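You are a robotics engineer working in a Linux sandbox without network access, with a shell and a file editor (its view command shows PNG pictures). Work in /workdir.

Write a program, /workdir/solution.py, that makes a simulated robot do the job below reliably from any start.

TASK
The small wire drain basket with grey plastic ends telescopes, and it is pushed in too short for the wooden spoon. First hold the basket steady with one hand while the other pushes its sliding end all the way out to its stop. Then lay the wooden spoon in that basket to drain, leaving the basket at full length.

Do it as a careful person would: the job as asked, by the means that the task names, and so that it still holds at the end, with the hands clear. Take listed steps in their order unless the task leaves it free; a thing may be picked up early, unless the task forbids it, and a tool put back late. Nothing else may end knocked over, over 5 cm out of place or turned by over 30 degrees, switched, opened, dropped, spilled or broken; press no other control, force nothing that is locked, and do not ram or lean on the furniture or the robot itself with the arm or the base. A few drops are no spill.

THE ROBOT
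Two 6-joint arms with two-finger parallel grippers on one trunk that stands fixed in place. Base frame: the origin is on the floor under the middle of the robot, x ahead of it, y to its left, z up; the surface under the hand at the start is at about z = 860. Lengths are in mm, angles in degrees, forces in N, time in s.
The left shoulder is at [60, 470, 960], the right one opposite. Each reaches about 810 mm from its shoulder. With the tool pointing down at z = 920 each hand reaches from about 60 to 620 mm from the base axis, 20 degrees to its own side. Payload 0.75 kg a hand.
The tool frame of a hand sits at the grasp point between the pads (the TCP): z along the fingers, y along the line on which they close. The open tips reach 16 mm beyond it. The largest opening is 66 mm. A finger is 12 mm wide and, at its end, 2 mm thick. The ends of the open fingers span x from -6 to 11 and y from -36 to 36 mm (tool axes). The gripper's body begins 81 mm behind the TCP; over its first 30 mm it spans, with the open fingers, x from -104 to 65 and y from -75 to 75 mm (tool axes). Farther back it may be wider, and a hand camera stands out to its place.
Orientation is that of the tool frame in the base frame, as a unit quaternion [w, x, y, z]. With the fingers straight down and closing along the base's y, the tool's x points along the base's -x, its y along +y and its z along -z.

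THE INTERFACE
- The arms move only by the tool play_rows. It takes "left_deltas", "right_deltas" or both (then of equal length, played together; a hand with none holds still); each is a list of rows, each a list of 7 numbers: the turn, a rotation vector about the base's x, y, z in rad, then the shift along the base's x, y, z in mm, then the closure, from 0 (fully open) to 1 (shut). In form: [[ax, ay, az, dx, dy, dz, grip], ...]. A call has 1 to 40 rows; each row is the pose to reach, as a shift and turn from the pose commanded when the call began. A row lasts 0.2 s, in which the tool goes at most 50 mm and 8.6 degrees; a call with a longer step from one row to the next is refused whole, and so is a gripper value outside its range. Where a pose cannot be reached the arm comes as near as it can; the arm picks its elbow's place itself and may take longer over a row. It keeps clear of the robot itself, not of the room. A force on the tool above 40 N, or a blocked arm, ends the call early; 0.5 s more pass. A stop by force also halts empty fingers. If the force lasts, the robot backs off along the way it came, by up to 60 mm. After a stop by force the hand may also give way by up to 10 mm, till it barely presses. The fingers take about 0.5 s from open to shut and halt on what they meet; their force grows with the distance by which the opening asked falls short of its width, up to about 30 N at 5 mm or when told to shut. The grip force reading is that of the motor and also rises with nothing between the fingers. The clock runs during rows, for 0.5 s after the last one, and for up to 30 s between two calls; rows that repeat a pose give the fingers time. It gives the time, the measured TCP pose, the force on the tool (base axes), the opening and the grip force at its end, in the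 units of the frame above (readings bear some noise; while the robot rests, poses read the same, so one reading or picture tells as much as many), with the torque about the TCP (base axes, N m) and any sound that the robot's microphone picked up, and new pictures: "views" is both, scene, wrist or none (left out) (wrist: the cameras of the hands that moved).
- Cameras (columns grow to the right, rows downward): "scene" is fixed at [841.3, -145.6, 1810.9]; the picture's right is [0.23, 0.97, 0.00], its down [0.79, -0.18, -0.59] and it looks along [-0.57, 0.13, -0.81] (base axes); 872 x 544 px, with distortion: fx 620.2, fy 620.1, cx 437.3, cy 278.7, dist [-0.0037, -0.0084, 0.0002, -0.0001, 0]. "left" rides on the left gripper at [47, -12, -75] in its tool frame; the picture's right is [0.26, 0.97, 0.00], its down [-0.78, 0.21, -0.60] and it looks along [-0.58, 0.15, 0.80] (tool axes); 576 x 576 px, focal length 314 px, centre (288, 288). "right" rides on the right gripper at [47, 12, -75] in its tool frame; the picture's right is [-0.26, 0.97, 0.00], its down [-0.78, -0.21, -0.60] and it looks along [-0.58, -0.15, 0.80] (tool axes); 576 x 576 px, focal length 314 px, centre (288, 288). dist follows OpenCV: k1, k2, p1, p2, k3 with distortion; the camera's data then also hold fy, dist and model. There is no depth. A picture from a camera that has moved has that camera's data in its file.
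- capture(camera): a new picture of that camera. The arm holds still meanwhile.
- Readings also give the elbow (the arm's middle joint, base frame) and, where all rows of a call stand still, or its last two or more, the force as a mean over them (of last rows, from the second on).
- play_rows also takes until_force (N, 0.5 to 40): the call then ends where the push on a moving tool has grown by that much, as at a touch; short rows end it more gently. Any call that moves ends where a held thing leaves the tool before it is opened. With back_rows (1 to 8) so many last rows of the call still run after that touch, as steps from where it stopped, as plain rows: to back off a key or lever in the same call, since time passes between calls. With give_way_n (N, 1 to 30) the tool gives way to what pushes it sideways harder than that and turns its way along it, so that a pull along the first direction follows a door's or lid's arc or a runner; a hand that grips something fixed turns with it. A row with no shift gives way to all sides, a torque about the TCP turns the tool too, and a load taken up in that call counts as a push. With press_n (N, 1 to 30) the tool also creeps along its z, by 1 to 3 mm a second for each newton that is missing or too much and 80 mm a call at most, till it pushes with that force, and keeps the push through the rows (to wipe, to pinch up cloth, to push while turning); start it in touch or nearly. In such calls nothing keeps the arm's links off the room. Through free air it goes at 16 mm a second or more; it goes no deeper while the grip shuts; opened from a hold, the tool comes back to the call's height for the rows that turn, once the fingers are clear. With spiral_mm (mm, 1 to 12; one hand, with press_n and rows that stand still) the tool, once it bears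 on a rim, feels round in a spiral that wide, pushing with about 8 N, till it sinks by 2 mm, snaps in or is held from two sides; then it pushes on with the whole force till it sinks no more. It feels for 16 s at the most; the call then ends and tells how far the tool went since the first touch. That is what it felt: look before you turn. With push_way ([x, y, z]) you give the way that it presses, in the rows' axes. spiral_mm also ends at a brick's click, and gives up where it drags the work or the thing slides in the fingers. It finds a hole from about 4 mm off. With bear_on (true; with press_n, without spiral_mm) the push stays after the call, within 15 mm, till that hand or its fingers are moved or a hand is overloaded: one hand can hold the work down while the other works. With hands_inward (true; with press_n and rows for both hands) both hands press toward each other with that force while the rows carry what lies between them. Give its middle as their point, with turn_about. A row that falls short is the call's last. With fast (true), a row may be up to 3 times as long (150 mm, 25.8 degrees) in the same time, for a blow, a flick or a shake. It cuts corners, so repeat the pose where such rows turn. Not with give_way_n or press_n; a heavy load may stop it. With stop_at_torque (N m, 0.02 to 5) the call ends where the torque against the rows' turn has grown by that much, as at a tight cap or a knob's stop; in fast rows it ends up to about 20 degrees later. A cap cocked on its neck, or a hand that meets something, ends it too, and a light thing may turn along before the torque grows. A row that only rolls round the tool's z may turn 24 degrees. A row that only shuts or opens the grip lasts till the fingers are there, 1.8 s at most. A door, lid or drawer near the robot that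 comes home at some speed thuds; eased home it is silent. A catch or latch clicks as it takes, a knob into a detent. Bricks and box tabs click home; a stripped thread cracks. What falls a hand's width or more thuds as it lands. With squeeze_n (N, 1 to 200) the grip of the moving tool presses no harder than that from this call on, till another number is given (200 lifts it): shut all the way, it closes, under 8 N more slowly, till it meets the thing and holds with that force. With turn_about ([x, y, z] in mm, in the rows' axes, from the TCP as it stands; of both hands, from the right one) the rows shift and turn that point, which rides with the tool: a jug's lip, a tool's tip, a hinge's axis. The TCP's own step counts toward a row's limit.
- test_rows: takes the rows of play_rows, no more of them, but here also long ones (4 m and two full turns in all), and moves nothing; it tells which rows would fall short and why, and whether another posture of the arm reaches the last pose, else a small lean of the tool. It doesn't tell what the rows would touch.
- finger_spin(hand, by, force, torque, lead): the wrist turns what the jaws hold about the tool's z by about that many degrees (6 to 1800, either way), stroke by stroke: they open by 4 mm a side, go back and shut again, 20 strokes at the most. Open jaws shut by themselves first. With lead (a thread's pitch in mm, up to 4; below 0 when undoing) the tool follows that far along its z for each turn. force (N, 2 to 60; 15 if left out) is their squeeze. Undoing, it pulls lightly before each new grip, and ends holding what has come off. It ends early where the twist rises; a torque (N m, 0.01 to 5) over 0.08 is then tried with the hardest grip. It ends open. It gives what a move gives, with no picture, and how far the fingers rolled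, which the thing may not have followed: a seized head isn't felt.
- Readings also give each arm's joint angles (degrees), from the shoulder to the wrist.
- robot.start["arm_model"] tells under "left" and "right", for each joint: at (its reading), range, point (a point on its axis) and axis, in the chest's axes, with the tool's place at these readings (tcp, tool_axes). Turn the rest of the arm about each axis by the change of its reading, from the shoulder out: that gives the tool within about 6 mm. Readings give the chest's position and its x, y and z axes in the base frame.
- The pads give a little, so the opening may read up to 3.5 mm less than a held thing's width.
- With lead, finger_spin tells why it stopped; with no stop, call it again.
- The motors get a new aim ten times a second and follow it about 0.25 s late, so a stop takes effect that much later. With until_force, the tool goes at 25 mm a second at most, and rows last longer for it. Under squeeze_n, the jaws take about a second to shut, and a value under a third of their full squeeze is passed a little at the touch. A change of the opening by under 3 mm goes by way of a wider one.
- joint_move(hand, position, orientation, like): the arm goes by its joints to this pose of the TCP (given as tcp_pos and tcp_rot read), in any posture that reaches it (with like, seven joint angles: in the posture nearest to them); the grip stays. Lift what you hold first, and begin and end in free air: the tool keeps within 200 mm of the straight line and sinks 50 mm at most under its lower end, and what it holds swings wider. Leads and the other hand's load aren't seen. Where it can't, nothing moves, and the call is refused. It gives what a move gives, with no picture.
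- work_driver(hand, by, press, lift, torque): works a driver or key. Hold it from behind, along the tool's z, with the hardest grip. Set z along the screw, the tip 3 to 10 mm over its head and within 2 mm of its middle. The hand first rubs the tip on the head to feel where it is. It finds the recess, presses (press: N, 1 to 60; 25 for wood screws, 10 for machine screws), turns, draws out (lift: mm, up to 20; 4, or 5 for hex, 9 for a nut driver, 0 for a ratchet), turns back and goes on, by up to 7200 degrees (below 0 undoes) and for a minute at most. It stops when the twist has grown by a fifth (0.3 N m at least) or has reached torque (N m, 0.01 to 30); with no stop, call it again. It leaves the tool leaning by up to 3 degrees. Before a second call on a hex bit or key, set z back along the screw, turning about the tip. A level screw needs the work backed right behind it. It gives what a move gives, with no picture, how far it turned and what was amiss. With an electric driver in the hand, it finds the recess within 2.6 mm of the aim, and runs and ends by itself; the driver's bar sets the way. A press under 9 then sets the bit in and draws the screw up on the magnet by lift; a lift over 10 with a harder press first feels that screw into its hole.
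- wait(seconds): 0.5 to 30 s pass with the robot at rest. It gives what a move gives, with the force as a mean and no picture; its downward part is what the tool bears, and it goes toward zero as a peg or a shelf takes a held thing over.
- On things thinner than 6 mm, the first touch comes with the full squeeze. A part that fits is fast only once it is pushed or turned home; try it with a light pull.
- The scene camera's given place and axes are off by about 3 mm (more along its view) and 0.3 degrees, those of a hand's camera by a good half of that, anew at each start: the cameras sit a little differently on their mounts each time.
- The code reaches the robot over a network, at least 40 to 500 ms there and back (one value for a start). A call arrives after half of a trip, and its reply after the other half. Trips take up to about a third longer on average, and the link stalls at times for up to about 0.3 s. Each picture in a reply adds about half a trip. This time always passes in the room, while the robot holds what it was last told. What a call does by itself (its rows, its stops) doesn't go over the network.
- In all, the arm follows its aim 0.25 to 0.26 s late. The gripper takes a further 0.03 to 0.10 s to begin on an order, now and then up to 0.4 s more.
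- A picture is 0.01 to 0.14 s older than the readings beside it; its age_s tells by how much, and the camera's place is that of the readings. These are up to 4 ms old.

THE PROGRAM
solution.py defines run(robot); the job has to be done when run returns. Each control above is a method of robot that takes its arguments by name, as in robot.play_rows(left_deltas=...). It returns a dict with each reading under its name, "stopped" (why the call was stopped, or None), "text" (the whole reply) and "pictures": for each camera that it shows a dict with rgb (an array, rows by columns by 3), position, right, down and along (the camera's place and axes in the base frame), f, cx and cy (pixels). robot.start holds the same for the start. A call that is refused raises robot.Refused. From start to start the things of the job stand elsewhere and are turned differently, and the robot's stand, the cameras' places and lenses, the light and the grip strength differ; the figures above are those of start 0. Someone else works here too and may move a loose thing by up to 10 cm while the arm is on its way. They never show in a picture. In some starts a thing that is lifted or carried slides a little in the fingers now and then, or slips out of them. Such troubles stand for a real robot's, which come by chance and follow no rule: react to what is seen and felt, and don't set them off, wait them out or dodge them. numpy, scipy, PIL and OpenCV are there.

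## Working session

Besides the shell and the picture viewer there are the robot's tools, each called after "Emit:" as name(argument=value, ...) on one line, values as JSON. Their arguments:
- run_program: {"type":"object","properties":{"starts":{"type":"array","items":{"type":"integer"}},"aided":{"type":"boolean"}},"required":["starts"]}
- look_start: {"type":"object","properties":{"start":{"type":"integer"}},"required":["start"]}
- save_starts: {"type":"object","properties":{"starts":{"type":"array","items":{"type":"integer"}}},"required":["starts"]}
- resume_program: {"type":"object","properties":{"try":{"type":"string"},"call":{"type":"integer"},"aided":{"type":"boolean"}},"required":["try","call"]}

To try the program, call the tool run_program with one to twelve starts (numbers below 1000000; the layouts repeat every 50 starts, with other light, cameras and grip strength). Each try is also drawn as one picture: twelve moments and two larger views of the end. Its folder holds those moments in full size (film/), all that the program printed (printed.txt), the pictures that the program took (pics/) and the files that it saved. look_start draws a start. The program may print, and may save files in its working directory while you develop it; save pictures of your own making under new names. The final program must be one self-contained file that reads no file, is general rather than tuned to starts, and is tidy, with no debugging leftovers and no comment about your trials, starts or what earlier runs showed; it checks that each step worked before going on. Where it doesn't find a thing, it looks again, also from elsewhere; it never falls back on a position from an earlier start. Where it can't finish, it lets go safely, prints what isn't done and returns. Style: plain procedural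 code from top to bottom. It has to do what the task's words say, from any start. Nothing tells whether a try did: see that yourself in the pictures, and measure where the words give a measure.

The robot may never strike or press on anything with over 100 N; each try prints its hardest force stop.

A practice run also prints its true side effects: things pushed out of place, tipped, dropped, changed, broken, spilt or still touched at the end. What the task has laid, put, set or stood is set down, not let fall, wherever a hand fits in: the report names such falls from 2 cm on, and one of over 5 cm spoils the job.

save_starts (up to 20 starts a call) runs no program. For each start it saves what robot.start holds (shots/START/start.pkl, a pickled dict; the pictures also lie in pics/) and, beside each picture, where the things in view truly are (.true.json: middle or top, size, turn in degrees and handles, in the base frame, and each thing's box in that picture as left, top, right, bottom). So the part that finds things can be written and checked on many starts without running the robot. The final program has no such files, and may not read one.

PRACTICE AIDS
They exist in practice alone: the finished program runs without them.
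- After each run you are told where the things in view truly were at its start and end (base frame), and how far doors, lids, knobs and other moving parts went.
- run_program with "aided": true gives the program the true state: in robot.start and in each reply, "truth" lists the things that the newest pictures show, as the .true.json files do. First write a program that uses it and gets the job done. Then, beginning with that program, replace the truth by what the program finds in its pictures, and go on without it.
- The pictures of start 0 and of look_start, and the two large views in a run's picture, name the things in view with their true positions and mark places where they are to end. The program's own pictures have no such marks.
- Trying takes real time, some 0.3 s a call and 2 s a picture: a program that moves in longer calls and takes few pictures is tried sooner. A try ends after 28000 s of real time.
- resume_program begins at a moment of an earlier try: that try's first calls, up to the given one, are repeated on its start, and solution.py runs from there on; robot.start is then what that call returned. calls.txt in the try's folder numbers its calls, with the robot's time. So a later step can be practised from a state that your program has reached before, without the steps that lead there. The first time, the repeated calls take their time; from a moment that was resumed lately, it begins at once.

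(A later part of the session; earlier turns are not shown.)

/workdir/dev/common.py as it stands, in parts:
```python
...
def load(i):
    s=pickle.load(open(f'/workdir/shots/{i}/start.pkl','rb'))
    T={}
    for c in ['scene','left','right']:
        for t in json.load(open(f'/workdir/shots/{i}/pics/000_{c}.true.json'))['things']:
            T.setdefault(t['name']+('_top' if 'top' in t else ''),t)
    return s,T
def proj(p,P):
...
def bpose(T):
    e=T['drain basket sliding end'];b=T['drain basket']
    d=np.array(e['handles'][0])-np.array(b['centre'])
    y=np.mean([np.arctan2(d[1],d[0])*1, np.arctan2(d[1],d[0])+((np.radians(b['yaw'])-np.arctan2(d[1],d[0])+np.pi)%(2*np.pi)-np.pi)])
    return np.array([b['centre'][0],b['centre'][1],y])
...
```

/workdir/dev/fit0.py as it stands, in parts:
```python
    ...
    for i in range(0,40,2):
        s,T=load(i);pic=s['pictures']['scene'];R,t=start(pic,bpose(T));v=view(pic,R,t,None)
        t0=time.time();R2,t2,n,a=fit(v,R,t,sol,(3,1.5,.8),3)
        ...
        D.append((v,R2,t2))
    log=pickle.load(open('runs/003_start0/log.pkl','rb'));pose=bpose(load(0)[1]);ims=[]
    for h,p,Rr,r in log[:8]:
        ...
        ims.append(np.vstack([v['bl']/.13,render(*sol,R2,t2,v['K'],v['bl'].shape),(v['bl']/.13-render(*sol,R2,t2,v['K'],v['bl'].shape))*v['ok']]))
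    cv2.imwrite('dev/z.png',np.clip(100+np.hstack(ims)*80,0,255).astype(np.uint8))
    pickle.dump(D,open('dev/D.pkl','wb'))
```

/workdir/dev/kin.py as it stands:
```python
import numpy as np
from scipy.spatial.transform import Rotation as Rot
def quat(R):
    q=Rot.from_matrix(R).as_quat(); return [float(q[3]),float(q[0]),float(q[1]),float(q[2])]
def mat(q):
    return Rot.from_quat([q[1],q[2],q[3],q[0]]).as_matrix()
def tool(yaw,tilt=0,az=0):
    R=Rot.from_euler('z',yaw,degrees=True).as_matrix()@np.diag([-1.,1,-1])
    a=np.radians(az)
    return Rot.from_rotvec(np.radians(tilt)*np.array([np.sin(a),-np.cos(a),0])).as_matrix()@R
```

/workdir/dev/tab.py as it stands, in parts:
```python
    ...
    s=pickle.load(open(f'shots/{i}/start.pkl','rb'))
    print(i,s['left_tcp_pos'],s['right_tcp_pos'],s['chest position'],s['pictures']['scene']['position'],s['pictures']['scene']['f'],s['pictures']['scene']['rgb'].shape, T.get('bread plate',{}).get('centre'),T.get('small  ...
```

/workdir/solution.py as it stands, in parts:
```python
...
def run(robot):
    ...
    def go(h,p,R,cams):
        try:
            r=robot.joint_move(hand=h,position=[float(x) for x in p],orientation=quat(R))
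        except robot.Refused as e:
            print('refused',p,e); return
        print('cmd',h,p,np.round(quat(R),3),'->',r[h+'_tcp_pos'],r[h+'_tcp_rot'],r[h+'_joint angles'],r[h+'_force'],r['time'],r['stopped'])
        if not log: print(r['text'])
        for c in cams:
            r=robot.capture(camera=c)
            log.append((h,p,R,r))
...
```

View /workdir/runs/003_start0/film.png

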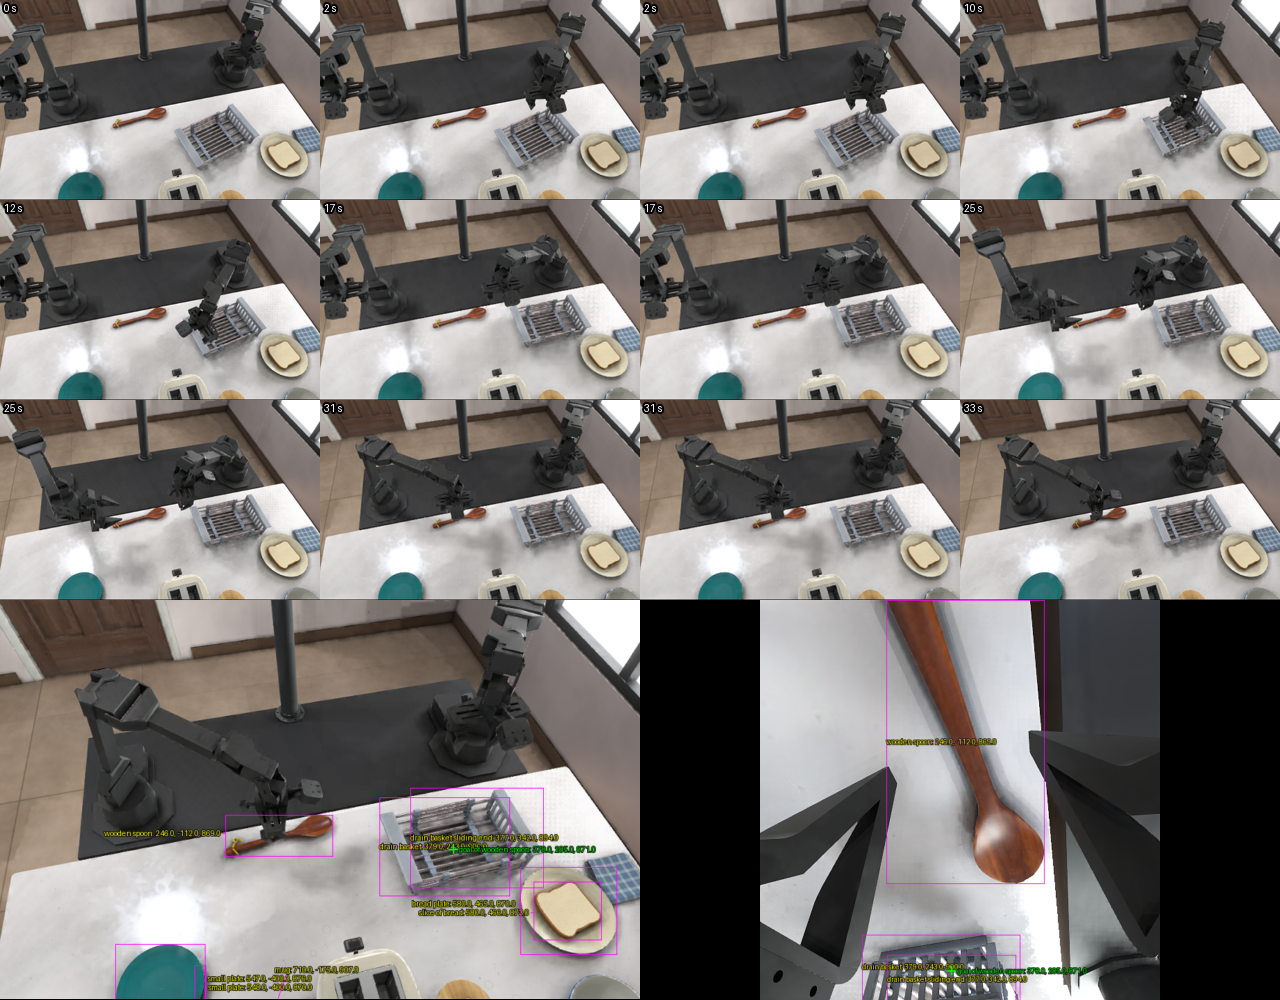

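```bash
cd /workdir; cat > dev/grip.py <<'E'
import sys; sys.path.insert(0,'dev')
from common import *
from kin import *
k=2.2
def rect(i,h,plane):
    s,T=load(i);p=s['pictures']['scene'];P=np.array(s[h+'_tcp_pos']);R=mat(s[h+'_tcp_rot'])
    A,Z=np.meshgrid(np.arange(-130,130,1/k),np.arange(-230,30,1/k))
    X=np.stack([A,A*0,Z],-1) if plane=='x' else np.stack([A*0,A,Z],-1)
    uv=proj(p,X@R.T+P).astype(np.float32)
    im=cv2.remap(p['rgb'][:,:,::-1].copy(),uv[...,0],uv[...,1],cv2.INTER_CUBIC)
    im=(255*(im/255.)**.55).astype(np.uint8)
    for a in range(-120,121,20):
        x=int((a+130)*k);cv2.line(im,(x,0),(x,8),(0,0,255),1);cv2.putText(im,str(a),(x-12,20),0,.35,(0,0,255),1)
    for b in range(-220,30,20):
        y=int((b+230)*k);cv2.line(im,(0,y),(8,y),(0,0,255),1);cv2.putText(im,str(b),(10,y+4),0,.35,(0,0,255),1)
    cv2.putText(im,f'{i} {h} {plane} eye {np.round(R.T@(p["position"]-P))}',(40,560),0,.5,(0,0,255),1)
    return im
log=pickle.load(open('runs/003_start0/log.pkl','rb'))
ims=[]
for n,P,q,plane in ((10,[350.4,56.7,1085.3],[-0.006,-0.002,1.0,0.014],'x'),(11,[351.4,55.6,1073.5],[-0.029,0.705,0.708,0.004],'y'),(12,[350.3,58.2,1087.8],[0.003,-0.705,0.709,0.014],'y')):
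    p=log[n][3]['pictures']['right'];R=mat(q);P=np.array(P)
    A,Z=np.meshgrid(np.arange(-130,130,1/k),np.arange(-230,30,1/k))
    X=np.stack([A,A*0,Z],-1) if plane=='x' else np.stack([A*0,A,Z],-1)
    uv=proj(p,X@R.T+P).astype(np.float32)
    im=cv2.remap(p['rgb'][:,:,::-1].copy(),uv[...,0],uv[...,1],cv2.INTER_CUBIC)
    im=(255*(im/255.)**.55).astype(np.uint8)
    for a in range(-120,121,20):
        x=int((a+130)*k);cv2.line(im,(x,0),(x,8),(0,0,255),1);cv2.putText(im,str(a),(x-12,20),0,.35,(0,0,255),1)
    for b in range(-220,30,20):
        y=int((b+230)*k);cv2.line(im,(0,y),(8,y),(0,0,255),1);cv2.putText(im,str(b),(10,y+4),0,.35,(0,0,255),1)
    cv2.putText(im,f'{plane} eye {np.round(R.T@(p["position"]-P))}',(40,560),0,.5,(0,0,255),1)
    ims.append(im)
cv2.imwrite('dev/z.png',np.hstack(ims))
E
python3 dev/grip.py
```

```text
(no output)
```

View /workdir/dev/z.png

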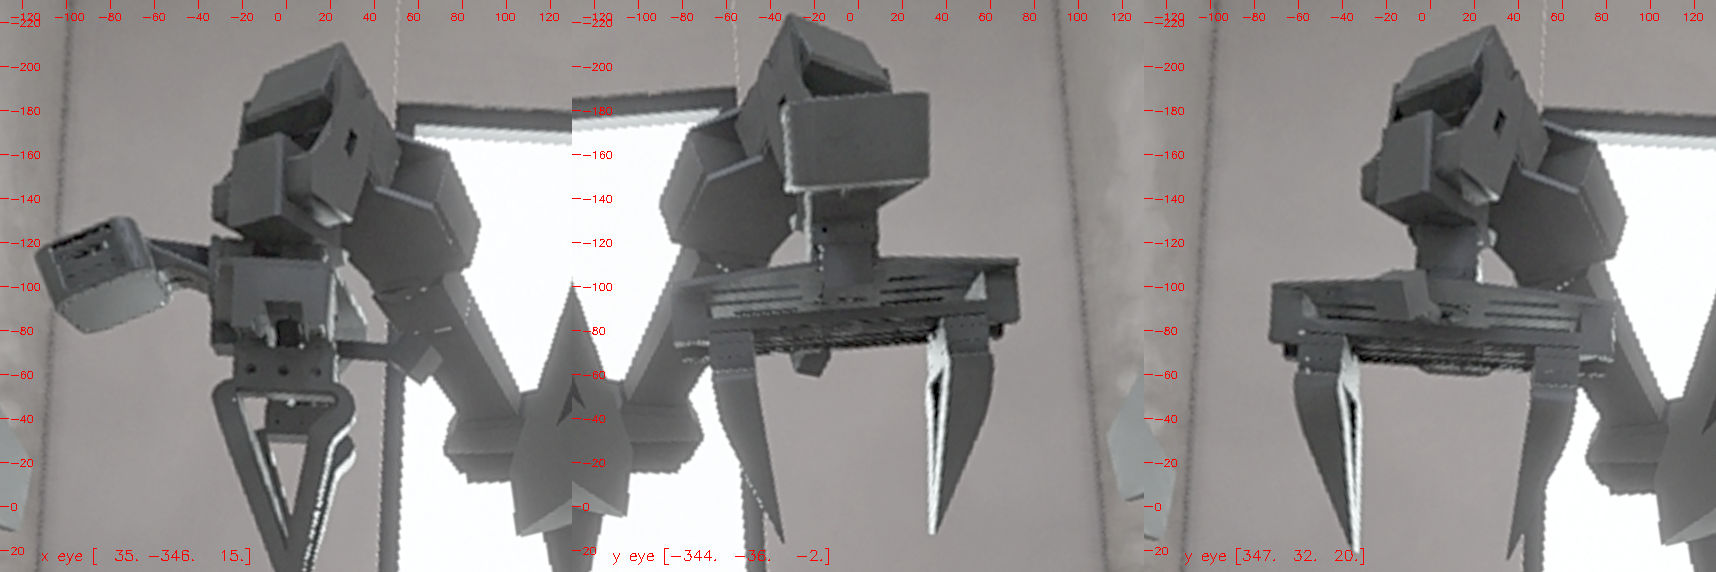

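```bash
cd /workdir; mkdir -p src; cat > src/a_head.py <<'E'
"""Extend the telescoping drain basket with two hands, then lay the wooden spoon in it.

Lengths are in mm. Poses are 4 x 4 matrices. The basket's own frame has u along the rods
toward the sliding end, v across them and z up from the counter.
"""
import itertools

import cv2
import numpy as np
from scipy.spatial.transform import Rotation

TABLE = 860.0
TRAVEL = 110.0
RIM = 81.0
FLOOR = 11.0
FIXED_WALL, FIXED_EDGE = -85.0, -121.0
SLIDING_WALL, SLIDING_EDGE = 171.0, 198.0
SLIDING_COLLAR, FIXED_COLLAR = -27.0, 113.0
OPEN_WIDTH = 66.0
TIP = 16.0
HANDS = ("left", "right")
OTHER = {"left": "right", "right": "left"}
DOWN = np.diag([-1.0, 1.0, -1.0])
CORNERS = np.array(list(itertools.product((0, 1), repeat=3)))


# ---------------------------------------------------------------- geometry

def turn(axis, degrees):
    """Rotation matrices about one of the axes x, y and z."""
    return Rotation.from_rotvec(np.multiply.outer(np.radians(degrees), np.eye(3)["xyz".index(axis)])).as_matrix()


def pose(position, rotation):
    position, rotation = np.asarray(position, float), np.asarray(rotation, float)
    out = np.zeros(np.broadcast_shapes(position.shape[:-1], rotation.shape[:-2]) + (4, 4))
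    out[..., :3, :3], out[..., :3, 3], out[..., 3, 3] = rotation, position, 1.0
    return out


def shifted(frame, shift):
    return pose(frame[..., :3, 3] + shift, frame[..., :3, :3])


def apply(frame, points):
    return np.asarray(points, float) @ np.swapaxes(frame[..., :3, :3], -1, -2) + frame[..., None, :3, 3]


def wrap(degrees):
    return (degrees + 180.0) % 360.0 - 180.0


def rotation_between(start, end):
    return Rotation.from_matrix(end[:3, :3] @ start[:3, :3].T).as_rotvec()


E
cat > src/b_see.py <<'E'
# ---------------------------------------------------------------- pictures

def finger_corners(width, side):
    """Corners of one finger's hull in the tool frame."""
    rings = ((TIP, -6, 8, 3), (-25, -18, 20, 17), (-55, -27, 28, 27), (-80, -20, 20, 28))
    return np.array([[x, side * (width / 2 + y), z] for z, x0, x1, thick in rings for x in (x0, x1) for y in (0, thick)])


def make_view(picture, tool=None, width=OPEN_WIDTH):
    """An undistorted picture with its camera, its colour ratios and a mask of usable pixels.

    The ratio of blue to red hardly depends on shading: against the counter the plastic is
    bluer and the wood far redder. For a hand camera, tool is that hand's pose.
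    """
    rgb = np.asarray(picture["rgb"], np.float32)
    lens = np.array([picture["f"], picture.get("fy", picture["f"]), picture["cx"] - 0.5, picture["cy"] - 0.5])
    if picture.get("dist") is not None:
        matrix = np.array([[lens[0], 0, lens[2]], [0, lens[1], lens[3]], [0, 0, 1]])
        rgb = cv2.undistort(rgb, matrix, np.asarray(picture["dist"], float))
    if tool is not None:
        rgb = cv2.resize(rgb, None, fx=0.5, fy=0.5, interpolation=cv2.INTER_AREA)
        lens = np.r_[lens[:2] / 2, lens[2:] / 2 - 0.25]
    rgb = cv2.GaussianBlur(rgb, (0, 0), 0.6)
    log = np.log(rgb + 8)
    axes = Rotation.from_matrix(np.array([picture["right"], picture["down"], picture["along"]]).T).as_matrix()
    view = {"camera": pose(picture["position"], axes), "lens": lens, "tool": tool,
            "blue": log[..., 2] - log[..., 0], "red": log[..., 0] - log[..., 1], "light": rgb.max(2)}
    hidden = np.zeros(rgb.shape[:2], np.uint8)
    if tool is not None:
        for side in (-1, 1):
            outline = project(view, apply(tool, finger_corners(width, side)))
            cv2.fillConvexPoly(hidden, cv2.convexHull(outline.astype(np.int32)), 1)
        hidden = cv2.dilate(hidden, np.ones((7, 7), np.uint8))
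    view["usable"] = ((hidden == 0) & (view["light"] > 20)).astype(np.float32)
    bright = (view["usable"] > 0) & (view["light"] >= np.percentile(view["light"], 60))
    for name in ("blue", "red"):
        view[name] = view[name] - np.median(view[name][bright])
    return view


def project(view, points):
    local = (points - view["camera"][:3, 3]) @ view["camera"][:3, :3]
    return local[..., :2] / np.maximum(local[..., 2:], 3.0) * view["lens"][:2] + view["lens"][2:]


def sample(view, image, points):
    pixels = project(view, points).astype(np.float32)
    return cv2.remap(image, pixels[..., 0], pixels[..., 1], cv2.INTER_LINEAR)


def cropped(view, points):
    """The part of a view around some points, or None where they are out of sight."""
    size = view["blue"].shape[::-1]
    pixels = project(view, points)
    low, high = np.clip(pixels.min(0), 0, size).astype(int), np.clip(pixels.max(0), 0, size).astype(int)
    if (high - low).min() < 30:
        return None
    part = {name: view[name][low[1]:high[1], low[0]:high[0]] for name in ("blue", "red", "light", "usable")}
    return {**view, **part, "lens": view["lens"] - np.r_[0, 0, low]}


def band_pass(image, usable, blur):
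    def smooth(sigma):
        return cv2.GaussianBlur(image * usable, (0, 0), sigma) / (cv2.GaussianBlur(usable, (0, 0), sigma) + 1e-3)
    return smooth(blur) - smooth(4 * blur + 3)


# ---------------------------------------------------------------- finding the basket

def basket_boxes(slide):
    """The basket as boxes (u0, u1, v0, v1, z0, z1), each with its blueness."""
    rows = []

    def add(blueness, u0, u1, v0, v1, z0, z1, pieces=1):
        cuts = np.linspace(v0, v1, pieces + 1)
        rows.extend((blueness, u0, u1, a, b, z0, z1) for a, b in zip(cuts, cuts[1:]))

    for wall, edge in ((FIXED_WALL, FIXED_EDGE), (SLIDING_WALL + slide, SLIDING_EDGE + slide)):
        back = wall + PAR['wt'] * np.sign(edge - wall)
        add(1, wall, edge, -PAR['hw'], PAR['hw'], RIM - PAR['th'], RIM, 4)
        add(1, wall, back, -PAR['pw'], PAR['pw'], PAR['band'], RIM - PAR['th'], 4)
        add(1, wall, back, -PAR['fw'], PAR['fw'], 0, PAR['foot'], 4)
        for bar in (np.arange(8) - 3.5) * PAR['pitch']:
            add(1, wall, back, bar - PAR['bar'], bar + PAR['bar'], PAR['foot'], PAR['band'])
        for side in (-1, 1):
            add(1, wall, back, side * PAR['post'], side * PAR['pw'], PAR['pz'], PAR['band'])
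    h = PAR['cw']
    for collar in (SLIDING_COLLAR + slide, FIXED_COLLAR):
        add(PAR['lc'], collar - h, collar + h, -PAR['cbw'], PAR['cbw'], PAR['cb0'], PAR['cb'], 4)
        for side in (-1, 1):
            add(PAR['lc'], collar - h, collar + h, side * PAR['cv0'], side * PAR['cv1'], PAR['cz0'], PAR['cz1'])
    rods = [(k % 2, (k - 4) * PAR['rp'], PAR['rb']) for k in range(9)]
    rods += [(k % 2, side * PAR['rv'], PAR['rz'] - k * PAR['rdz']) for k in range(4) for side in (-1, 1)]
    spans = ((FIXED_WALL, SLIDING_COLLAR + slide - h, (0,)), (SLIDING_COLLAR + slide + h, FIXED_COLLAR - h, (0, 1)),
             (FIXED_COLLAR + h, SLIDING_WALL + slide, (1,)))
    r = PAR['rr']
    for start, end, halves in spans:
        for half, v, z in rods:
            if half in halves:
                add(PAR['lr'], start, end, v - r, v + r, z - r, z + r)
    rows = np.array(rows)
    return rows[:, 0], np.sort(rows[:, 1:].reshape(-1, 3, 2), axis=2)


def level_frame(place):
    """The frame of a thing on the counter. A place is x, y, yaw, slide, rise, tilt x, tilt y.

    The last three take up the difference between a hand's true pose and its reading.
    """
    return pose([place[0], place[1], TABLE + place[4]], turn("z", place[2]))


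def hand_tilt(place):
    return Rotation.from_rotvec([place[5], place[6], 0.0], degrees=True).as_matrix()


def seen_frame(view, place):
    """The frame of a thing as it appears to a camera that is taken to be where it is read."""
    if view["tool"] is None:
        return level_frame(place)
    pivot, tilt = view["tool"][:3, 3], hand_tilt(place)
    return pose(pivot - tilt @ pivot, tilt) @ level_frame(place)


def draw_basket(view, place, model):
    blueness, boxes = model
    frame = seen_frame(view, place)
    eye = apply(np.linalg.inv(frame), view["camera"][None, :3, 3])[0]
    gap = np.abs(np.clip(eye, boxes[..., 0], boxes[..., 1]) - eye)
    order = np.lexsort((-gap[:, 1] - gap[:, 2], -np.round(gap[:, 0], 1)))
    corners = apply(frame, np.stack([boxes[:, k, CORNERS[:, k]] for k in range(3)], -1))
    pixels = project(view, corners)
    size = view["blue"].shape[::-1]
    ahead = ((corners - view["camera"][:3, 3]) @ view["camera"][:3, 2]).min(1) > 3
    shown = ahead & (pixels.max(1) > 0).all(1) & (pixels.min(1) < size).all(1)
    fine = np.round((pixels * 3 + 1) * 16).astype(np.int32)
    image = np.full((size[1] * 3, size[0] * 3), 50, np.uint8)
    for i in order[shown[order]]:
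        cv2.fillConvexPoly(image, cv2.convexHull(fine[i]), int(50 + 100 * blueness[i]), cv2.LINE_8, 4)
    return (cv2.resize(image, size, interpolation=cv2.INTER_AREA).astype(np.float32) - 50) / 100


def fit_basket(view, place, blurs, free_slide=False):
    """Adjust a place until the drawn basket matches the picture. Gives the place and the match, up to 1."""
    place = np.array(place, float)
    outline = [[u, v, z] for u in (FIXED_EDGE - 35, SLIDING_EDGE + place[3] + 35) for v in (-125, 125) for z in (0, RIM)]
    part = cropped(view, apply(level_frame(place), outline)) if view["tool"] is None else view
    if part is None:
        return place, 0.0
    free = [0, 1, 2] + [3] * free_slide + [4, 5, 6] * (view["tool"] is not None)
    stiffness = np.array([0, 0, 0, 0, 1 / 12, 1 / 5, 1 / 5])[free] ** 2
    usable = part["usable"] * (part["red"] < 0.25)
    picture = np.clip(part["blue"], -0.1, 0.3)
    middle = apply(level_frame(place), [[40 + place[3] / 2, 0, 40]])[0]
    pixel = np.linalg.norm(middle - view["camera"][:3, 3]) / view["lens"][0]
    match = 0.0
    for blur in blurs:
        wanted = band_pass(picture, usable, blur)
        steps = max(0.5 * blur, 0.8) * pixel * np.array([1, 1, 0.5, 1, 1.5, 0.35, 0.35])
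        for _ in range(8):
            model = basket_boxes(place[3])
            drawn = band_pass(draw_basket(part, place, model), usable, blur)
            near = usable * (cv2.GaussianBlur(np.abs(drawn), (0, 0), 2 * blur) > 0.02)
            if near.sum() < 500:
                return place, 0.0
            match = (near * wanted * drawn).sum() / np.sqrt((near * wanted ** 2).sum() * (near * drawn ** 2).sum() + 1e-9)
            gain = max((near * wanted * drawn).sum() / (near * drawn ** 2).sum(), 0.06)
            residual = wanted - gain * drawn
            weight = (near / (1 + (residual / 0.03) ** 2)).ravel()
            slopes = []
            for k in free:
                ends = [place + sign * steps[k] * np.eye(7)[k] for sign in (1, -1)]
                pair = [draw_basket(part, end, basket_boxes(end[3]) if k == 3 else model) for end in ends]
                slopes.append(gain * band_pass(pair[0] - pair[1], usable, blur).ravel() / 2)
            slopes = np.array(slopes)
            normal = (slopes * weight) @ slopes.T
            prior = 0.001 * np.trace(normal) / len(free) * pixel ** 2 * blur ** 2 * stiffness
            normal += np.diag(prior * steps[free] ** 2 + 0.002 * np.trace(normal) / len(free) + 1e-9)
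            change = np.linalg.solve(normal, slopes @ (weight * residual.ravel()) - prior * steps[free] * place[free])
            change *= min(1.4, 4 / max(np.abs(change).max(), 1e-6))
            place[free] += change * steps[free]
            place[3] = np.clip(place[3], -5, TRAVEL + 8)
            if np.abs(change).max() < 0.2:
                break
    return place, float(match)


def end_for_end(place):
    """The place of the same outline with the two ends exchanged."""
    reach = FIXED_WALL + SLIDING_WALL + place[3]
    x, y, _ = level_frame(place)[:3, 3] + reach * level_frame(place)[:3, 0]
    return np.r_[x, y, wrap(place[2] + 180), place[3:]]


def basket_guesses(view, slide, centre, radius, yaws, count):
    """Places where four parallel blue bars, the two rims and the two collars, show best."""
    cell = 4.0
    ticks = np.arange(-radius - 240, radius + 240, cell)
    along, across = np.meshgrid(ticks, ticks)
    picture = np.clip(view["blue"], -0.03, 0.22) * view["usable"]
    bars = ((RIM, 7, ((FIXED_WALL + FIXED_EDGE) / 2, (SLIDING_WALL + SLIDING_EDGE) / 2 + slide)),
            (FLOOR, 5, (SLIDING_COLLAR + slide, FIXED_COLLAR)))
    found = []
    for yaw in yaws:
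        frame = pose([centre[0], centre[1], TABLE], turn("z", yaw))
        score = np.zeros(along.shape)
        for z, width, offsets in bars:
            plan = sample(view, picture, apply(frame, np.stack([along, across, np.full_like(along, z)], -1)))
            bar = cv2.blur(plan, (width, 41))
            ridge = np.sqrt(np.clip(bar - (np.roll(bar, width, 1) + np.roll(bar, -width, 1)) / 2, 0, 0.12))
            score += sum(np.roll(ridge, -round(u / cell), 1) for u in offsets)
        score[np.hypot(along, across) > radius] = 0
        for _ in range(3):
            i = np.unravel_index(score.argmax(), score.shape)
            x, y, _ = apply(frame, [[along[i], across[i], 0]])[0]
            found.append((score[i], np.array([x, y, yaw, slide, 0, 0, 0])))
            score[np.hypot(along - along[i], across - across[i]) < 40] = 0
    guesses = []
    for _, place in sorted(found, key=lambda item: -item[0]):
        if all(np.hypot(*(place - other)[:2]) > 35 or abs(wrap(place[2] - other[2])) > 15 for other in guesses):
            guesses.append(place)
    return guesses[:count]


def search_basket(view, slide):
    """Find the basket anywhere on the counter. Gives its place, the match, and the lead over the reversed fit."""
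    guesses = basket_guesses(view, slide, (450, 50), 450, np.arange(0, 180, 5.0), 4)
    rough, _ = max((fit_basket(view, guess, (5, 2.5)) for guess in guesses), key=lambda fit: fit[1])
    fits = sorted((fit_basket(view, guess, (2.5, 1)) for guess in (rough, end_for_end(rough))), key=lambda fit: -fit[1])
    return fits[0][0], fits[0][1], fits[0][1] - fits[1][1]


E
cat > src/par.py <<'E'
PAR=dict(th=3.5,hw=94,wt=6,band=63,foot=11,fw=81,pitch=19,bar=4,post=79,pw=93,pz=9,cw=7.5,cb0=0,cb=13,cbw=76,cv0=80,cv1=93,cz0=16,cz1=78,rv=86,rz=70,rdz=15,rb=6.5,rp=17.5,rr=3.2,lc=1.7,lr=-0.1)
E
cat > dev/t_scene.py <<'E'
import sys,time; sys.path.insert(0,'dev')
from common import *
from lib import *
for i in range(40):
    s,T=load(i);tr=bpose(T);t0=time.time()
    v=make_view(s['pictures']['scene'])
    p,m,lead=search_basket(v,0)
    print(i,np.round([p[0]-tr[0],p[1]-tr[1],wrap(p[2]-np.degrees(tr[2]))],1),round(m,2),round(lead,3),round(time.time()-t0,1),end=' | ' if i%2==0 else '\n')
E
cat > dev/mk.sh <<'E'
cd /workdir; cat src/[a-z]_*.py src/par.py > dev/lib.py
E
sh dev/mk.sh; export OMP_NUM_THREADS=1; python3 dev/t_scene.py
```

```text
0 [-0.2  0.8  0.2] 0.89 0.072 1.9 | 1 [0.1 2.5 0.1] 0.86 0.087 1.3
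2 [ 0.4 -5.7  0. ] 0.74 0.063 1.9 | 3 [  5.8 -12.9   0.3] 0.69 0.136 1.4
4 [-2.1  0.5 -0.7] 0.89 0.08 1.9 | 5 [ 0.1  0.6 -0.1] 0.86 0.081 1.5
6 [-4.9 -0.9  0.1] 0.76 0.1 3.0 | 7 [ 6.7 -3.1 -0.2] 0.66 0.097 2.3
8 [-0.5 -7.2  0. ] 0.87 0.084 1.0 | 9 [ 0.1 -4.   0.1] 0.8 0.084 1.4
10 [ 4.9  2.4 -0. ] 0.87 0.109 1.5 | 11 [11.2 -0.4 -0.2] 0.84 0.078 1.4
12 [ 8.6  3.2 -0.3] 0.71 0.045 1.4 | 13 [ 1.3  0.7 -0.1] 0.84 0.091 1.9
14 [ 2.9 -1.2  0. ] 0.81 0.109 2.4 | 15 [-2.5 -1.1 -0.2] 0.81 0.103 2.1
16 [-6.5 -6.1 -0.1] 0.85 0.09 2.5 | 17 [-2.7 -7.4 -0.3] 0.82 0.138 2.0
18 [-1.6  1.6 -0.3] 0.83 0.078 2.8 | 19 [3.5 0.9 0.1] 0.76 0.104 2.0
20 [-3.   0.7 -0.2] 0.85 0.142 1.7 | 21 [ 6.2 -6.6 -0.3] 0.8 0.1 2.3
22 [ 0.5  6.3 -0.1] 0.88 0.116 1.2 | 23 [-4.9 -4.2 -0.1] 0.8 0.087 1.7
24 [ 0.4 -0.5 -0.5] 0.82 0.069 1.6 | 25 [-2.5 -2.  -0.3] 0.83 0.097 2.2
26 [ 5.5  0.2 -0.2] 0.65 0.059 1.9 | 27 [-1.6 11.9 -0.5] 0.59 0.063 3.2
28 [-4.3  4.8 -0.1] 0.86 0.051 1.3 | 29 [-5.2 -3.5 -0.2] 0.88 0.065 1.5
30 [10.4 -0.2  0.2] 0.79 0.094 2.8 | 31 [-6.  4. -0.] 0.82 0.081 1.6
32 [-1.4  3.  -0.1] 0.8 0.165 1.3 | 33 [-5.2 -3.6  0.3] 0.83 0.072 2.5
34 [ -0.6 -16.7  -0.4] 0.76 0.053 1.5 | 35 [ 3.1  0.3 -0.4] 0.69 0.103 3.2
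36 [  3.9 -10.3  -0.3] 0.83 0.056 1.5 | 37 [  1.2 -14.7  -0.4] 0.85 0.064 1.1
38 [5.4 1.8 0.4] 0.83 0.086 1.9 | 39 [ 2.5 -0.6 -0.3] 0.85 0.052 2.2
```

```bash
cd /workdir; cat > src/d_plan.py <<'E'
# ---------------------------------------------------------------- the arms and what they must keep clear of

def arm_geometry(start, hand):
    model = start["arm_model"][hand]
    shoulder, elbow, wrist = (np.array(model["point"][k]) for k in (1, 3, 5))
    return {"shoulder": shoulder + start["chest position"], "upper": np.linalg.norm(elbow - shoulder),
            "fore": np.linalg.norm(wrist - elbow), "hand": np.linalg.norm(np.array(model["tcp"]) - wrist)}


def joints_for(arm, tool):
    """Waist, upper arm's lean, elbow's bend and three wrist angles. The bend is 0 out of reach."""
    wrist = tool[..., :3, 3] - arm["hand"] * tool[..., :3, 2] - arm["shoulder"]
    upper, fore = arm["upper"], arm["fore"]
    waist = np.degrees(np.arctan2(wrist[..., 1], wrist[..., 0]))
    bend = np.arccos(np.clip(((wrist ** 2).sum(-1) - upper ** 2 - fore ** 2) / (2 * upper * fore), -1, 1))
    lean = (np.arctan2(np.hypot(wrist[..., 0], wrist[..., 1]), wrist[..., 2])
            - np.arctan2(fore * np.sin(bend), upper + fore * np.cos(bend)))
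    rest = np.swapaxes(turn("z", waist) @ turn("y", np.degrees(lean + bend)), -1, -2) @ tool[..., :3, :3]
    angles = (lean, bend, np.arctan2(rest[..., 1, 2], rest[..., 0, 2]), np.arccos(np.clip(rest[..., 2, 2], -1, 1)),
              np.arctan2(rest[..., 2, 1], -rest[..., 2, 0]))
    return np.stack([waist, *np.degrees(angles)], -1)


def links_for(arm, joints):
    """Elbow and tool pose for some joint angles."""
    waist, lean, bend, roll, pitch, spin = np.moveaxis(joints, -1, 0)
    elbow = arm["shoulder"] + arm["upper"] * (turn("z", waist) @ turn("y", lean))[..., 2]
    forearm = turn("z", waist) @ turn("y", lean + bend)
    axes = forearm @ turn("z", roll) @ turn("y", pitch) @ turn("z", spin)
    return elbow, pose(elbow + arm["fore"] * forearm[..., 2] + arm["hand"] * axes[..., 2], axes)


def shortfall(value, good, bad):
    """A cost that is 0 at a good value, rises to 1 near a bad one and is prohibitive beyond."""
    share = np.maximum((value - good) / (bad - good), 0)
    return share ** 2 + 100 * (share >= 1)


def strain(arm, tool):
    """The cost of the posture for a tool pose: high near a straight arm or a joint's limit."""
    _, lean, bend, roll, pitch, spin = np.moveaxis(joints_for(arm, tool), -1, 0)
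    return (2 * shortfall(bend, 42, 18) + shortfall(bend, 135, 155) + shortfall(lean, 68, 78)
            + shortfall(np.abs(roll), 90, 140) + shortfall(pitch, 112, 122) + shortfall(pitch, 30, 12)
            + shortfall(np.abs(spin), 140, 165))


def body_points():
    """Points over the gripper's rail, its two cameras and the wrist, in the tool frame."""
    boxes = (((-30, 25), (-76, 76), (-118, -78)), ((25, 66), (-22, 22), (-85, -65)),
             ((-108, -30), (-25, 25), (-135, -88)), ((-35, 35), (-35, 35), (-235, -118)))
    ticks = [[np.linspace(a, b, int(np.ceil((b - a) / step)) + 1) for a, b in box] for box, step in zip(boxes, (20, 22, 26, 40))]
    return np.array([point for axes in ticks for point in itertools.product(*axes)])


def finger_points(width):
    rings = np.array([finger_corners(width, side).reshape(4, 4, 3) for side in (-1, 1)])
    return np.concatenate([(rings[:, :-1] + k * np.diff(rings, axis=1)).reshape(-1, 3) for k in (0, 0.25, 0.5, 0.75)])


def basket_gap(points, slide):
    """The least distance from points in the basket's frame to its ends, sides and floor, or the counter."""
    far = SLIDING_EDGE + slide
    boxes = (((FIXED_EDGE, 0, 0), (FIXED_WALL, 94, RIM)), ((SLIDING_WALL + slide, 0, 0), (far, 94, RIM)),
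             ((FIXED_EDGE, 79, 0), (far, 94, RIM - 4)), ((FIXED_EDGE, 0, 0), (far, 94, FLOOR)))
    folded = np.stack([points[..., 0], np.abs(points[..., 1]), points[..., 2]], -1)
    gaps = [np.linalg.norm(folded - np.clip(folded, low, high), axis=-1) for low, high in boxes]
    return np.min([*gaps, points[..., 2]], axis=(0, -1))


def overhang(rig, frame, points):
    """How far points reach out of the space between the robot and the basket, where other things stand."""
    corners = apply(frame, [[u, v, 0] for u in (FIXED_EDGE, SLIDING_EDGE + TRAVEL) for v in (-94, 94)])[:, :2]
    front = [rig["arm"][hand]["shoulder"][:2] + [ahead, 0] for hand in HANDS for ahead in (-200, 330)]
    hull = cv2.convexHull(np.float32([*corners, *front]))[:, 0].astype(float)
    edges = np.roll(hull, -1, 0) - hull
    normals = np.c_[edges[:, 1], -edges[:, 0]] / np.linalg.norm(edges, axis=1)[:, None]
    outside = (points[..., :2] @ normals.T - (normals * hull).sum(1)).max(-1)
    return np.minimum(outside, TABLE + 240 - points[..., 2]).max(-1)


def arm_points(arm, tool):
    """Points over a whole arm, and the thickness round each."""
    elbow, _ = links_for(arm, joints_for(arm, tool))
    wrist = tool[:3, 3] - arm["hand"] * tool[:3, 2]
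    links = np.r_[np.linspace(arm["shoulder"], elbow, 8), np.linspace(elbow, wrist, 10)]
    hand = apply(tool, np.r_[body_points()[::2], finger_corners(OPEN_WIDTH, 1), finger_corners(OPEN_WIDTH, -1)])
    return np.r_[links, hand], np.r_[np.full(len(links), 45.0), np.full(len(hand), 4.0)]


def arms_gap(rig, tools):
    (a, thick_a), (b, thick_b) = (arm_points(rig["arm"][hand], tools[hand]) for hand in HANDS)
    return (np.linalg.norm(a[:, None] - b[None], axis=-1) - thick_a[:, None] - thick_b).min()


# ---------------------------------------------------------------- planning the two hands at the basket

def end_approaches(forward_leans):
    """Ways to stand over an end of the basket with the fingers closing along its rods."""
    v, side, forward, flip = np.array(list(itertools.product(
        (-60, -30, 0, 30, 60), np.arange(-56, 57, 8), forward_leans, (-90, 90)))).T
    return v, side, forward, turn("y", -forward) @ turn("x", side) @ turn("z", flip) @ DOWN


def backed_off(tool, height):
    """The pose drawn back along the fingers until it is this much higher."""
    return shifted(tool, height * tool[..., :3, 2] / tool[..., 2:3, 2])


def stations_cost(rig, hand, frame, stations):
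    """The cost of reach and clearance over some (tool pose in the basket's frame, slide) pairs."""
    costs = []
    for local, slide in stations:
        tool = frame @ local
        reach = strain(rig["arm"][hand], tool)
        cost, some = reach.copy(), reach < 100
        cost[some] += shortfall(basket_gap(apply(local[some], body_points()), slide), 25, 6)
        cost[some] += (np.maximum(overhang(rig, frame, apply(tool[some], body_points()[::2])) + 15, 0) / 35) ** 2
        costs.append(cost)
    return np.max(costs, axis=0)


def view_cost(local):
    """The cost of a hand camera that looks along the counter rather than down on it."""
    return 1.5 * (1 + (local[..., :3, :3] @ np.array([-0.58, 0, 0.81]))[..., 2]) ** 2


def hold_options(rig, hand, frame, slide):
    """Grips on the rim of the fixed end, best first, in the basket's frame."""
    v, side, forward, axes = end_approaches(np.arange(-24, 41, 8))
    rim = np.stack([np.full(len(v), (FIXED_WALL + FIXED_EDGE) / 2), v, np.full(len(v), RIM)], -1)
    grips = pose(rim + 10 * axes[..., 2], axes)
    cost = stations_cost(rig, hand, frame, ((grips, slide), (backed_off(grips, HOVER), slide)))
    cost += (side / 45) ** 2 + ((forward - 10) / 24) ** 2 + 0.4 * (v / 60) ** 2 + view_cost(grips)
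    cost += 0.5 * (axes[:, 1, 0] * v < 0)
    return [(cost[i], grips[i]) for i in np.argsort(cost)[:60] if cost[i] < 100]


def push_options(rig, hand, frame, slide):
    """Poses of shut fingers against the inside of the sliding end, best first, in the basket's frame."""
    v, side, forward, axes = end_approaches(np.arange(-24, 57, 8))
    fingers = finger_points(0) @ np.swapaxes(axes, -1, -2)
    height = 45 - fingers[..., 2].min(1)
    lead = np.where(fingers[..., 2] + height[:, None] < RIM + 3, fingers[..., 0], -np.inf).max(1)
    touches = pose(np.stack([SLIDING_WALL + slide - lead, v, height], -1), axes)
    before = shifted(touches, [-RUN_UP, 0, 0])
    after = shifted(touches, [TRAVEL - slide + 12, 0, 0])
    cost = stations_cost(rig, hand, frame, ((before, slide), (backed_off(before, HOVER), slide), (after, TRAVEL + 12)))
    cost += (side / 50) ** 2 + ((forward - 16) / 32) ** 2 + 0.8 * (v / 60) ** 2 + view_cost(touches)
    cost += shortfall(np.abs(v - 30 * axes[:, 1, 2]), 45, 62)
    return [(cost[i], touches[i]) for i in np.argsort(cost)[:60] if cost[i] < 100]


def plan_extension(rig, basket):
    """Choose the holding hand, its grip and the other hand's push. None where the arms can't do it."""
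    frame, slide = level_frame(basket), basket[3]
    pairs = []
    for holder in HANDS:
        holds, pushes = hold_options(rig, holder, frame, slide), push_options(rig, OTHER[holder], frame, slide)
        pairs += [(a + b, holder, grip, touch) for (a, grip), (b, touch) in itertools.product(holds, pushes)]
    best = None
    for cost, holder, grip, touch in sorted(pairs, key=lambda pair: pair[0])[:1500]:
        if best is not None and cost >= best["cost"]:
            break
        before = shifted(touch, [-RUN_UP, 0, 0])
        stations = (before, backed_off(before, HOVER), shifted(touch, [TRAVEL - slide, 0, 0]))
        gap = min(arms_gap(rig, {holder: frame @ grip, OTHER[holder]: frame @ tool}) for tool in stations)
        cost += 2 * shortfall(gap, 70, 25)
        if cost < 100 and (best is None or cost < best["cost"]):
            best = {"cost": cost, "holder": holder, "grip": grip, "touch": touch}
    return best


E
sed -i 's/^TIP = 16.0/TIP = 16.0\nHOVER = 75.0\nRUN_UP = 20.0/' src/a_head.py
cat > dev/t_plan.py <<'E'
import sys,time; sys.path.insert(0,'dev')
from common import *
from lib import *
def desc(g):
    z=g[:3,2];side=np.degrees(np.arcsin(z[1]));fw=np.degrees(np.arctan2(z[0],-z[2]))
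    return f'v{g[1,3]:4.0f} s{side:4.0f} f{fw:4.0f} cam{np.sign(g[1,0]):2.0f}'
for i in range(40):
    s,T=load(i);tr=bpose(T);t0=time.time()
    rig={'arm':{h:arm_geometry(s,h) for h in HANDS}}
    if i==0:
        for h in HANDS:
            t=pose(s[h+'_tcp_pos'],Rotation.from_quat(s[h+'_tcp_rot'],scalar_first=True).as_matrix());q=joints_for(rig['arm'][h],t);print(rig['arm'][h],q,np.abs(links_for(rig['arm'][h],q)[1]-t).max())
    b=np.array([tr[0],tr[1],np.degrees(tr[2]),0,0,0,0])
    p=plan_extension(rig,b)
    if p is None: print(i,b[:3].round(),'NONE');continue
    F=level_frame(b);h=p['holder'];o=OTHER[h]
    print(i,b[:3].round(),f"{p['cost']:.1f}",h[0],desc(p['grip']),'|',desc(p['touch']),'bend',joints_for(rig['arm'][h],F@p['grip'])[2].round(),joints_for(rig['arm'][o],F@p['touch'])[2].round(),joints_for(rig['arm'][o],F@shifted(p['touch'],[110,0,0]))[2].round(),'gap',round(arms_gap(rig,{h:F@p['grip'],o:F@p['touch']})),'over',[round(overhang(rig,F,apply(F@p[k],body_points()))) for k in('grip','touch')],round(time.time()-t0,1))
E
sh dev/mk.sh; export OMP_NUM_THREADS=1; python3 dev/t_plan.py
```

```text
{'shoulder': array([ 60. , 470.1, 959.8]), 'upper': np.float64(305.81649726592576), 'fore': np.float64(300.0393807485944), 'hand': np.float64(199.70981448091126)} [-3.62243873e+01  1.60819509e+00  6.97709628e+01  6.83473333e-03
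  1.09193759e+02 -3.62221726e+01] 5.684341886080802e-14
{'shoulder': array([  60. , -469.9,  959.8]), 'upper': np.float64(305.8532000813462), 'fore': np.float64(299.9740322094564), 'hand': np.float64(199.70370552395866)} [ 9.50594034e-02 -8.02891795e+00  7.94960011e+01 -1.21104113e-01
  1.08762021e+02 -1.72845864e-01] 2.2737367544323206e-13
0 [451. 157. 104.] 1.2 r v  -5 s -32 f  24 cam-1 | v   0 s -16 f  16 cam-1 bend 42.0 95.0 112.0 gap 102 over [-37, -48] 0.3
1 [522.  82. -92.] 0.9 l v   3 s  16 f   8 cam 1 | v   0 s  32 f   0 cam 1 bend 64.0 48.0 77.0 gap 102 over [-20, -72] 0.2
2 [421.  67.   2.] NONE
3 [ 439.  174. -175.] 4.6 l v -30 s   0 f -24 cam-1 | v  30 s -32 f   0 cam-1 bend 67.0 41.0 62.0 gap 80 over [24, -170] 0.4
4 [465. 144. -79.] 0.9 l v   1 s   8 f   8 cam 1 | v -30 s  32 f   8 cam 1 bend 86.0 44.0 72.0 gap 96 over [-27, -102] 0.2
5 [ 506.  232. -106.] NONE
6 [488.  10.  87.] 0.3 r v  -1 s  -8 f  16 cam-1 | v   0 s -16 f  16 cam-1 bend 55.0 56.0 76.0 gap 97 over [-24, -48] 0.2
7 [500. -94.  98.] 1.0 r v  29 s  -8 f   8 cam 1 | v   0 s -32 f   0 cam-1 bend 70.0 50.0 82.0 gap 103 over [-4, -72] 0.2
8 [491. 225.  13.] 5.8 r v -53 s  48 f  24 cam 1 | v   0 s -16 f  48 cam-1 bend 37.0 75.0 39.0 gap 95 over [-182, -45] 0.2
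9 [464. -35. 106.] 0.6 r v  29 s  -8 f   8 cam 1 | v   0 s -16 f   8 cam-1 bend 64.0 59.0 89.0 gap 97 over [-5, -48] 0.2
10 [ 441.  130. -105.] 1.1 l v -29 s   8 f   8 cam-1 | v   0 s  16 f  -8 cam 1 bend 86.0 51.0 85.0 gap 116 over [-2, -53] 0.2
11 [526.  93.  83.] 1.3 r v  -3 s -16 f  24 cam-1 | v  30 s  -8 f  24 cam 1 bend 37.0 59.0 72.0 gap 97 over [-33, -29] 0.2
12 [489. 176.  84.] 2.3 r v  -5 s -32 f  32 cam-1 | v   0 s   0 f  24 cam 1 bend 37.0 66.0 74.0 gap 103 over [-55, 14] 0.2
13 [488.  25.  88.] 0.3 r v  -1 s  -8 f  16 cam-1 | v   0 s -16 f  16 cam-1 bend 51.0 60.0 80.0 gap 97 over [-24, -48] 0.2
14 [ 453.   80. -104.] 0.7 l v -29 s   8 f   8 cam-1 | v   0 s  16 f   0 cam 1 bend 76.0 56.0 87.0 gap 107 over [-5, -48] 0.2
15 [511.  55. 176.] 6.0 l v -57 s  16 f -24 cam-1 | v   0 s -32 f   8 cam-1 bend 23.0 51.0 69.0 gap 97 over [28, -169] 0.2
16 [455. -31.  89.] 0.2 r v  -1 s  -8 f   8 cam-1 | v   0 s -16 f   8 cam-1 bend 66.0 59.0 82.0 gap 96 over [-28, -48] 0.2
17 [ 389.  153. -162.] 4.2 l v -30 s   0 f -16 cam-1 | v  30 s -32 f   8 cam-1 bend 73.0 57.0 81.0 gap 83 over [36, -133] 0.5
18 [467. 141. -94.] 1.3 l v -29 s   8 f   8 cam-1 | v   0 s  24 f  -8 cam 1 bend 86.0 44.0 77.0 gap 114 over [-6, -60] 0.2
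19 [411.  96. -32.] 3.5 l v  -1 s  -8 f   8 cam-1 | v -30 s  40 f   8 cam 1 bend 93.0 56.0 39.0 gap 117 over [-122, -86] 0.2
20 [489.  90. 102.] 0.5 r v  -4 s -24 f  16 cam-1 | v   0 s  -8 f  16 cam-1 bend 38.0 70.0 91.0 gap 93 over [-30, -38] 0.2
21 [460.  31. 103.] 0.3 r v  -3 s -16 f   8 cam-1 | v   0 s  -8 f   8 cam-1 bend 50.0 71.0 94.0 gap 97 over [-28, -38] 0.2
22 [501. 263.  17.] 7.1 r v -53 s  48 f  40 cam 1 | v  30 s  -8 f  40 cam 1 bend 27.0 73.0 33.0 gap 96 over [-170, -51] 0.2
23 [ 442.   27. -131.] 1.1 l v -59 s   8 f   0 cam-1 | v   0 s  -8 f   8 cam-1 bend 61.0 62.0 94.0 gap 93 over [1, -52] 0.3
24 [378. 223. -28.] 3.7 r v -52 s  56 f   8 cam 1 | v   0 s  -8 f  40 cam-1 bend 37.0 86.0 49.0 gap 95 over [-244, -29] 0.3
25 [467.  17.  91.] 0.2 r v  -1 s  -8 f   8 cam-1 | v   0 s -16 f   8 cam-1 bend 49.0 69.0 88.0 gap 96 over [-27, -48] 0.2
26 [476. 100. 128.] 1.1 r v  56 s -24 f   8 cam 1 | v   0 s   0 f  16 cam 1 bend 42.0 76.0 103.0 gap 101 over [-14, -16] 0.2
27 [453. 118.   8.] NONE
28 [447.   5. -76.] 0.5 l v   1 s   8 f   8 cam 1 | v   0 s  16 f   8 cam-1 bend 67.0 62.0 76.0 gap 95 over [-35, -14] 0.2
29 [494. 147.  20.] 7.4 r v -56 s  24 f  24 cam 1 | v -30 s -32 f  56 cam 1 bend 49.0 72.0 41.0 gap 57 over [-152, -127] 0.6
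30 [453.  82. -83.] 0.4 l v   1 s   8 f   8 cam 1 | v   0 s  24 f   8 cam 1 bend 79.0 51.0 75.0 gap 94 over [-29, -60] 0.2
31 [ 487.  139. -127.] 3.5 l v -59 s   8 f  -8 cam-1 | v   0 s   0 f -16 cam 1 bend 73.0 44.0 82.0 gap 104 over [16, -101] 0.2
32 [396. 188.  31.] 1.7 r v   4 s  24 f  24 cam 1 | v   0 s   0 f  24 cam 1 bend 40.0 71.0 49.0 gap 95 over [-196, -81] 0.5
33 [454. 230. -91.] 4.9 l v -30 s   0 f   0 cam-1 | v -30 s  24 f -24 cam 1 bend 91.0 33.0 72.0 gap 115 over [-4, -90] 0.2
34 [449. 144. -90.] 1.1 l v   3 s  16 f   8 cam 1 | v   0 s  32 f   0 cam 1 bend 92.0 45.0 78.0 gap 102 over [-28, -72] 0.2
35 [510. 117. -90.] 1.2 l v   3 s  16 f   8 cam 1 | v -30 s  32 f   0 cam 1 bend 74.0 47.0 77.0 gap 102 over [-20, -102] 0.1
36 [510. 117. -90.] 1.2 l v   3 s  16 f   8 cam 1 | v -30 s  32 f   0 cam 1 bend 74.0 47.0 77.0 gap 102 over [-20, -102] 0.1
37 [493. 120. 179.] 4.4 l v -29 s   8 f -24 cam-1 | v  30 s -32 f   8 cam-1 bend 41.0 44.0 64.0 gap 85 over [25, -163] 0.2
38 [ 508. -103.   70.] 1.1 r v  -1 s  -8 f   8 cam-1 | v  30 s -32 f   8 cam-1 bend 73.0 45.0 62.0 gap 96 over [-31, -102] 0.2
39 [390. 210. -78.] 1.3 l v   1 s   8 f   8 cam 1 | v -30 s  32 f  -8 cam 1 bend 109.0 48.0 77.0 gap 113 over [-31, -102] 0.2
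```

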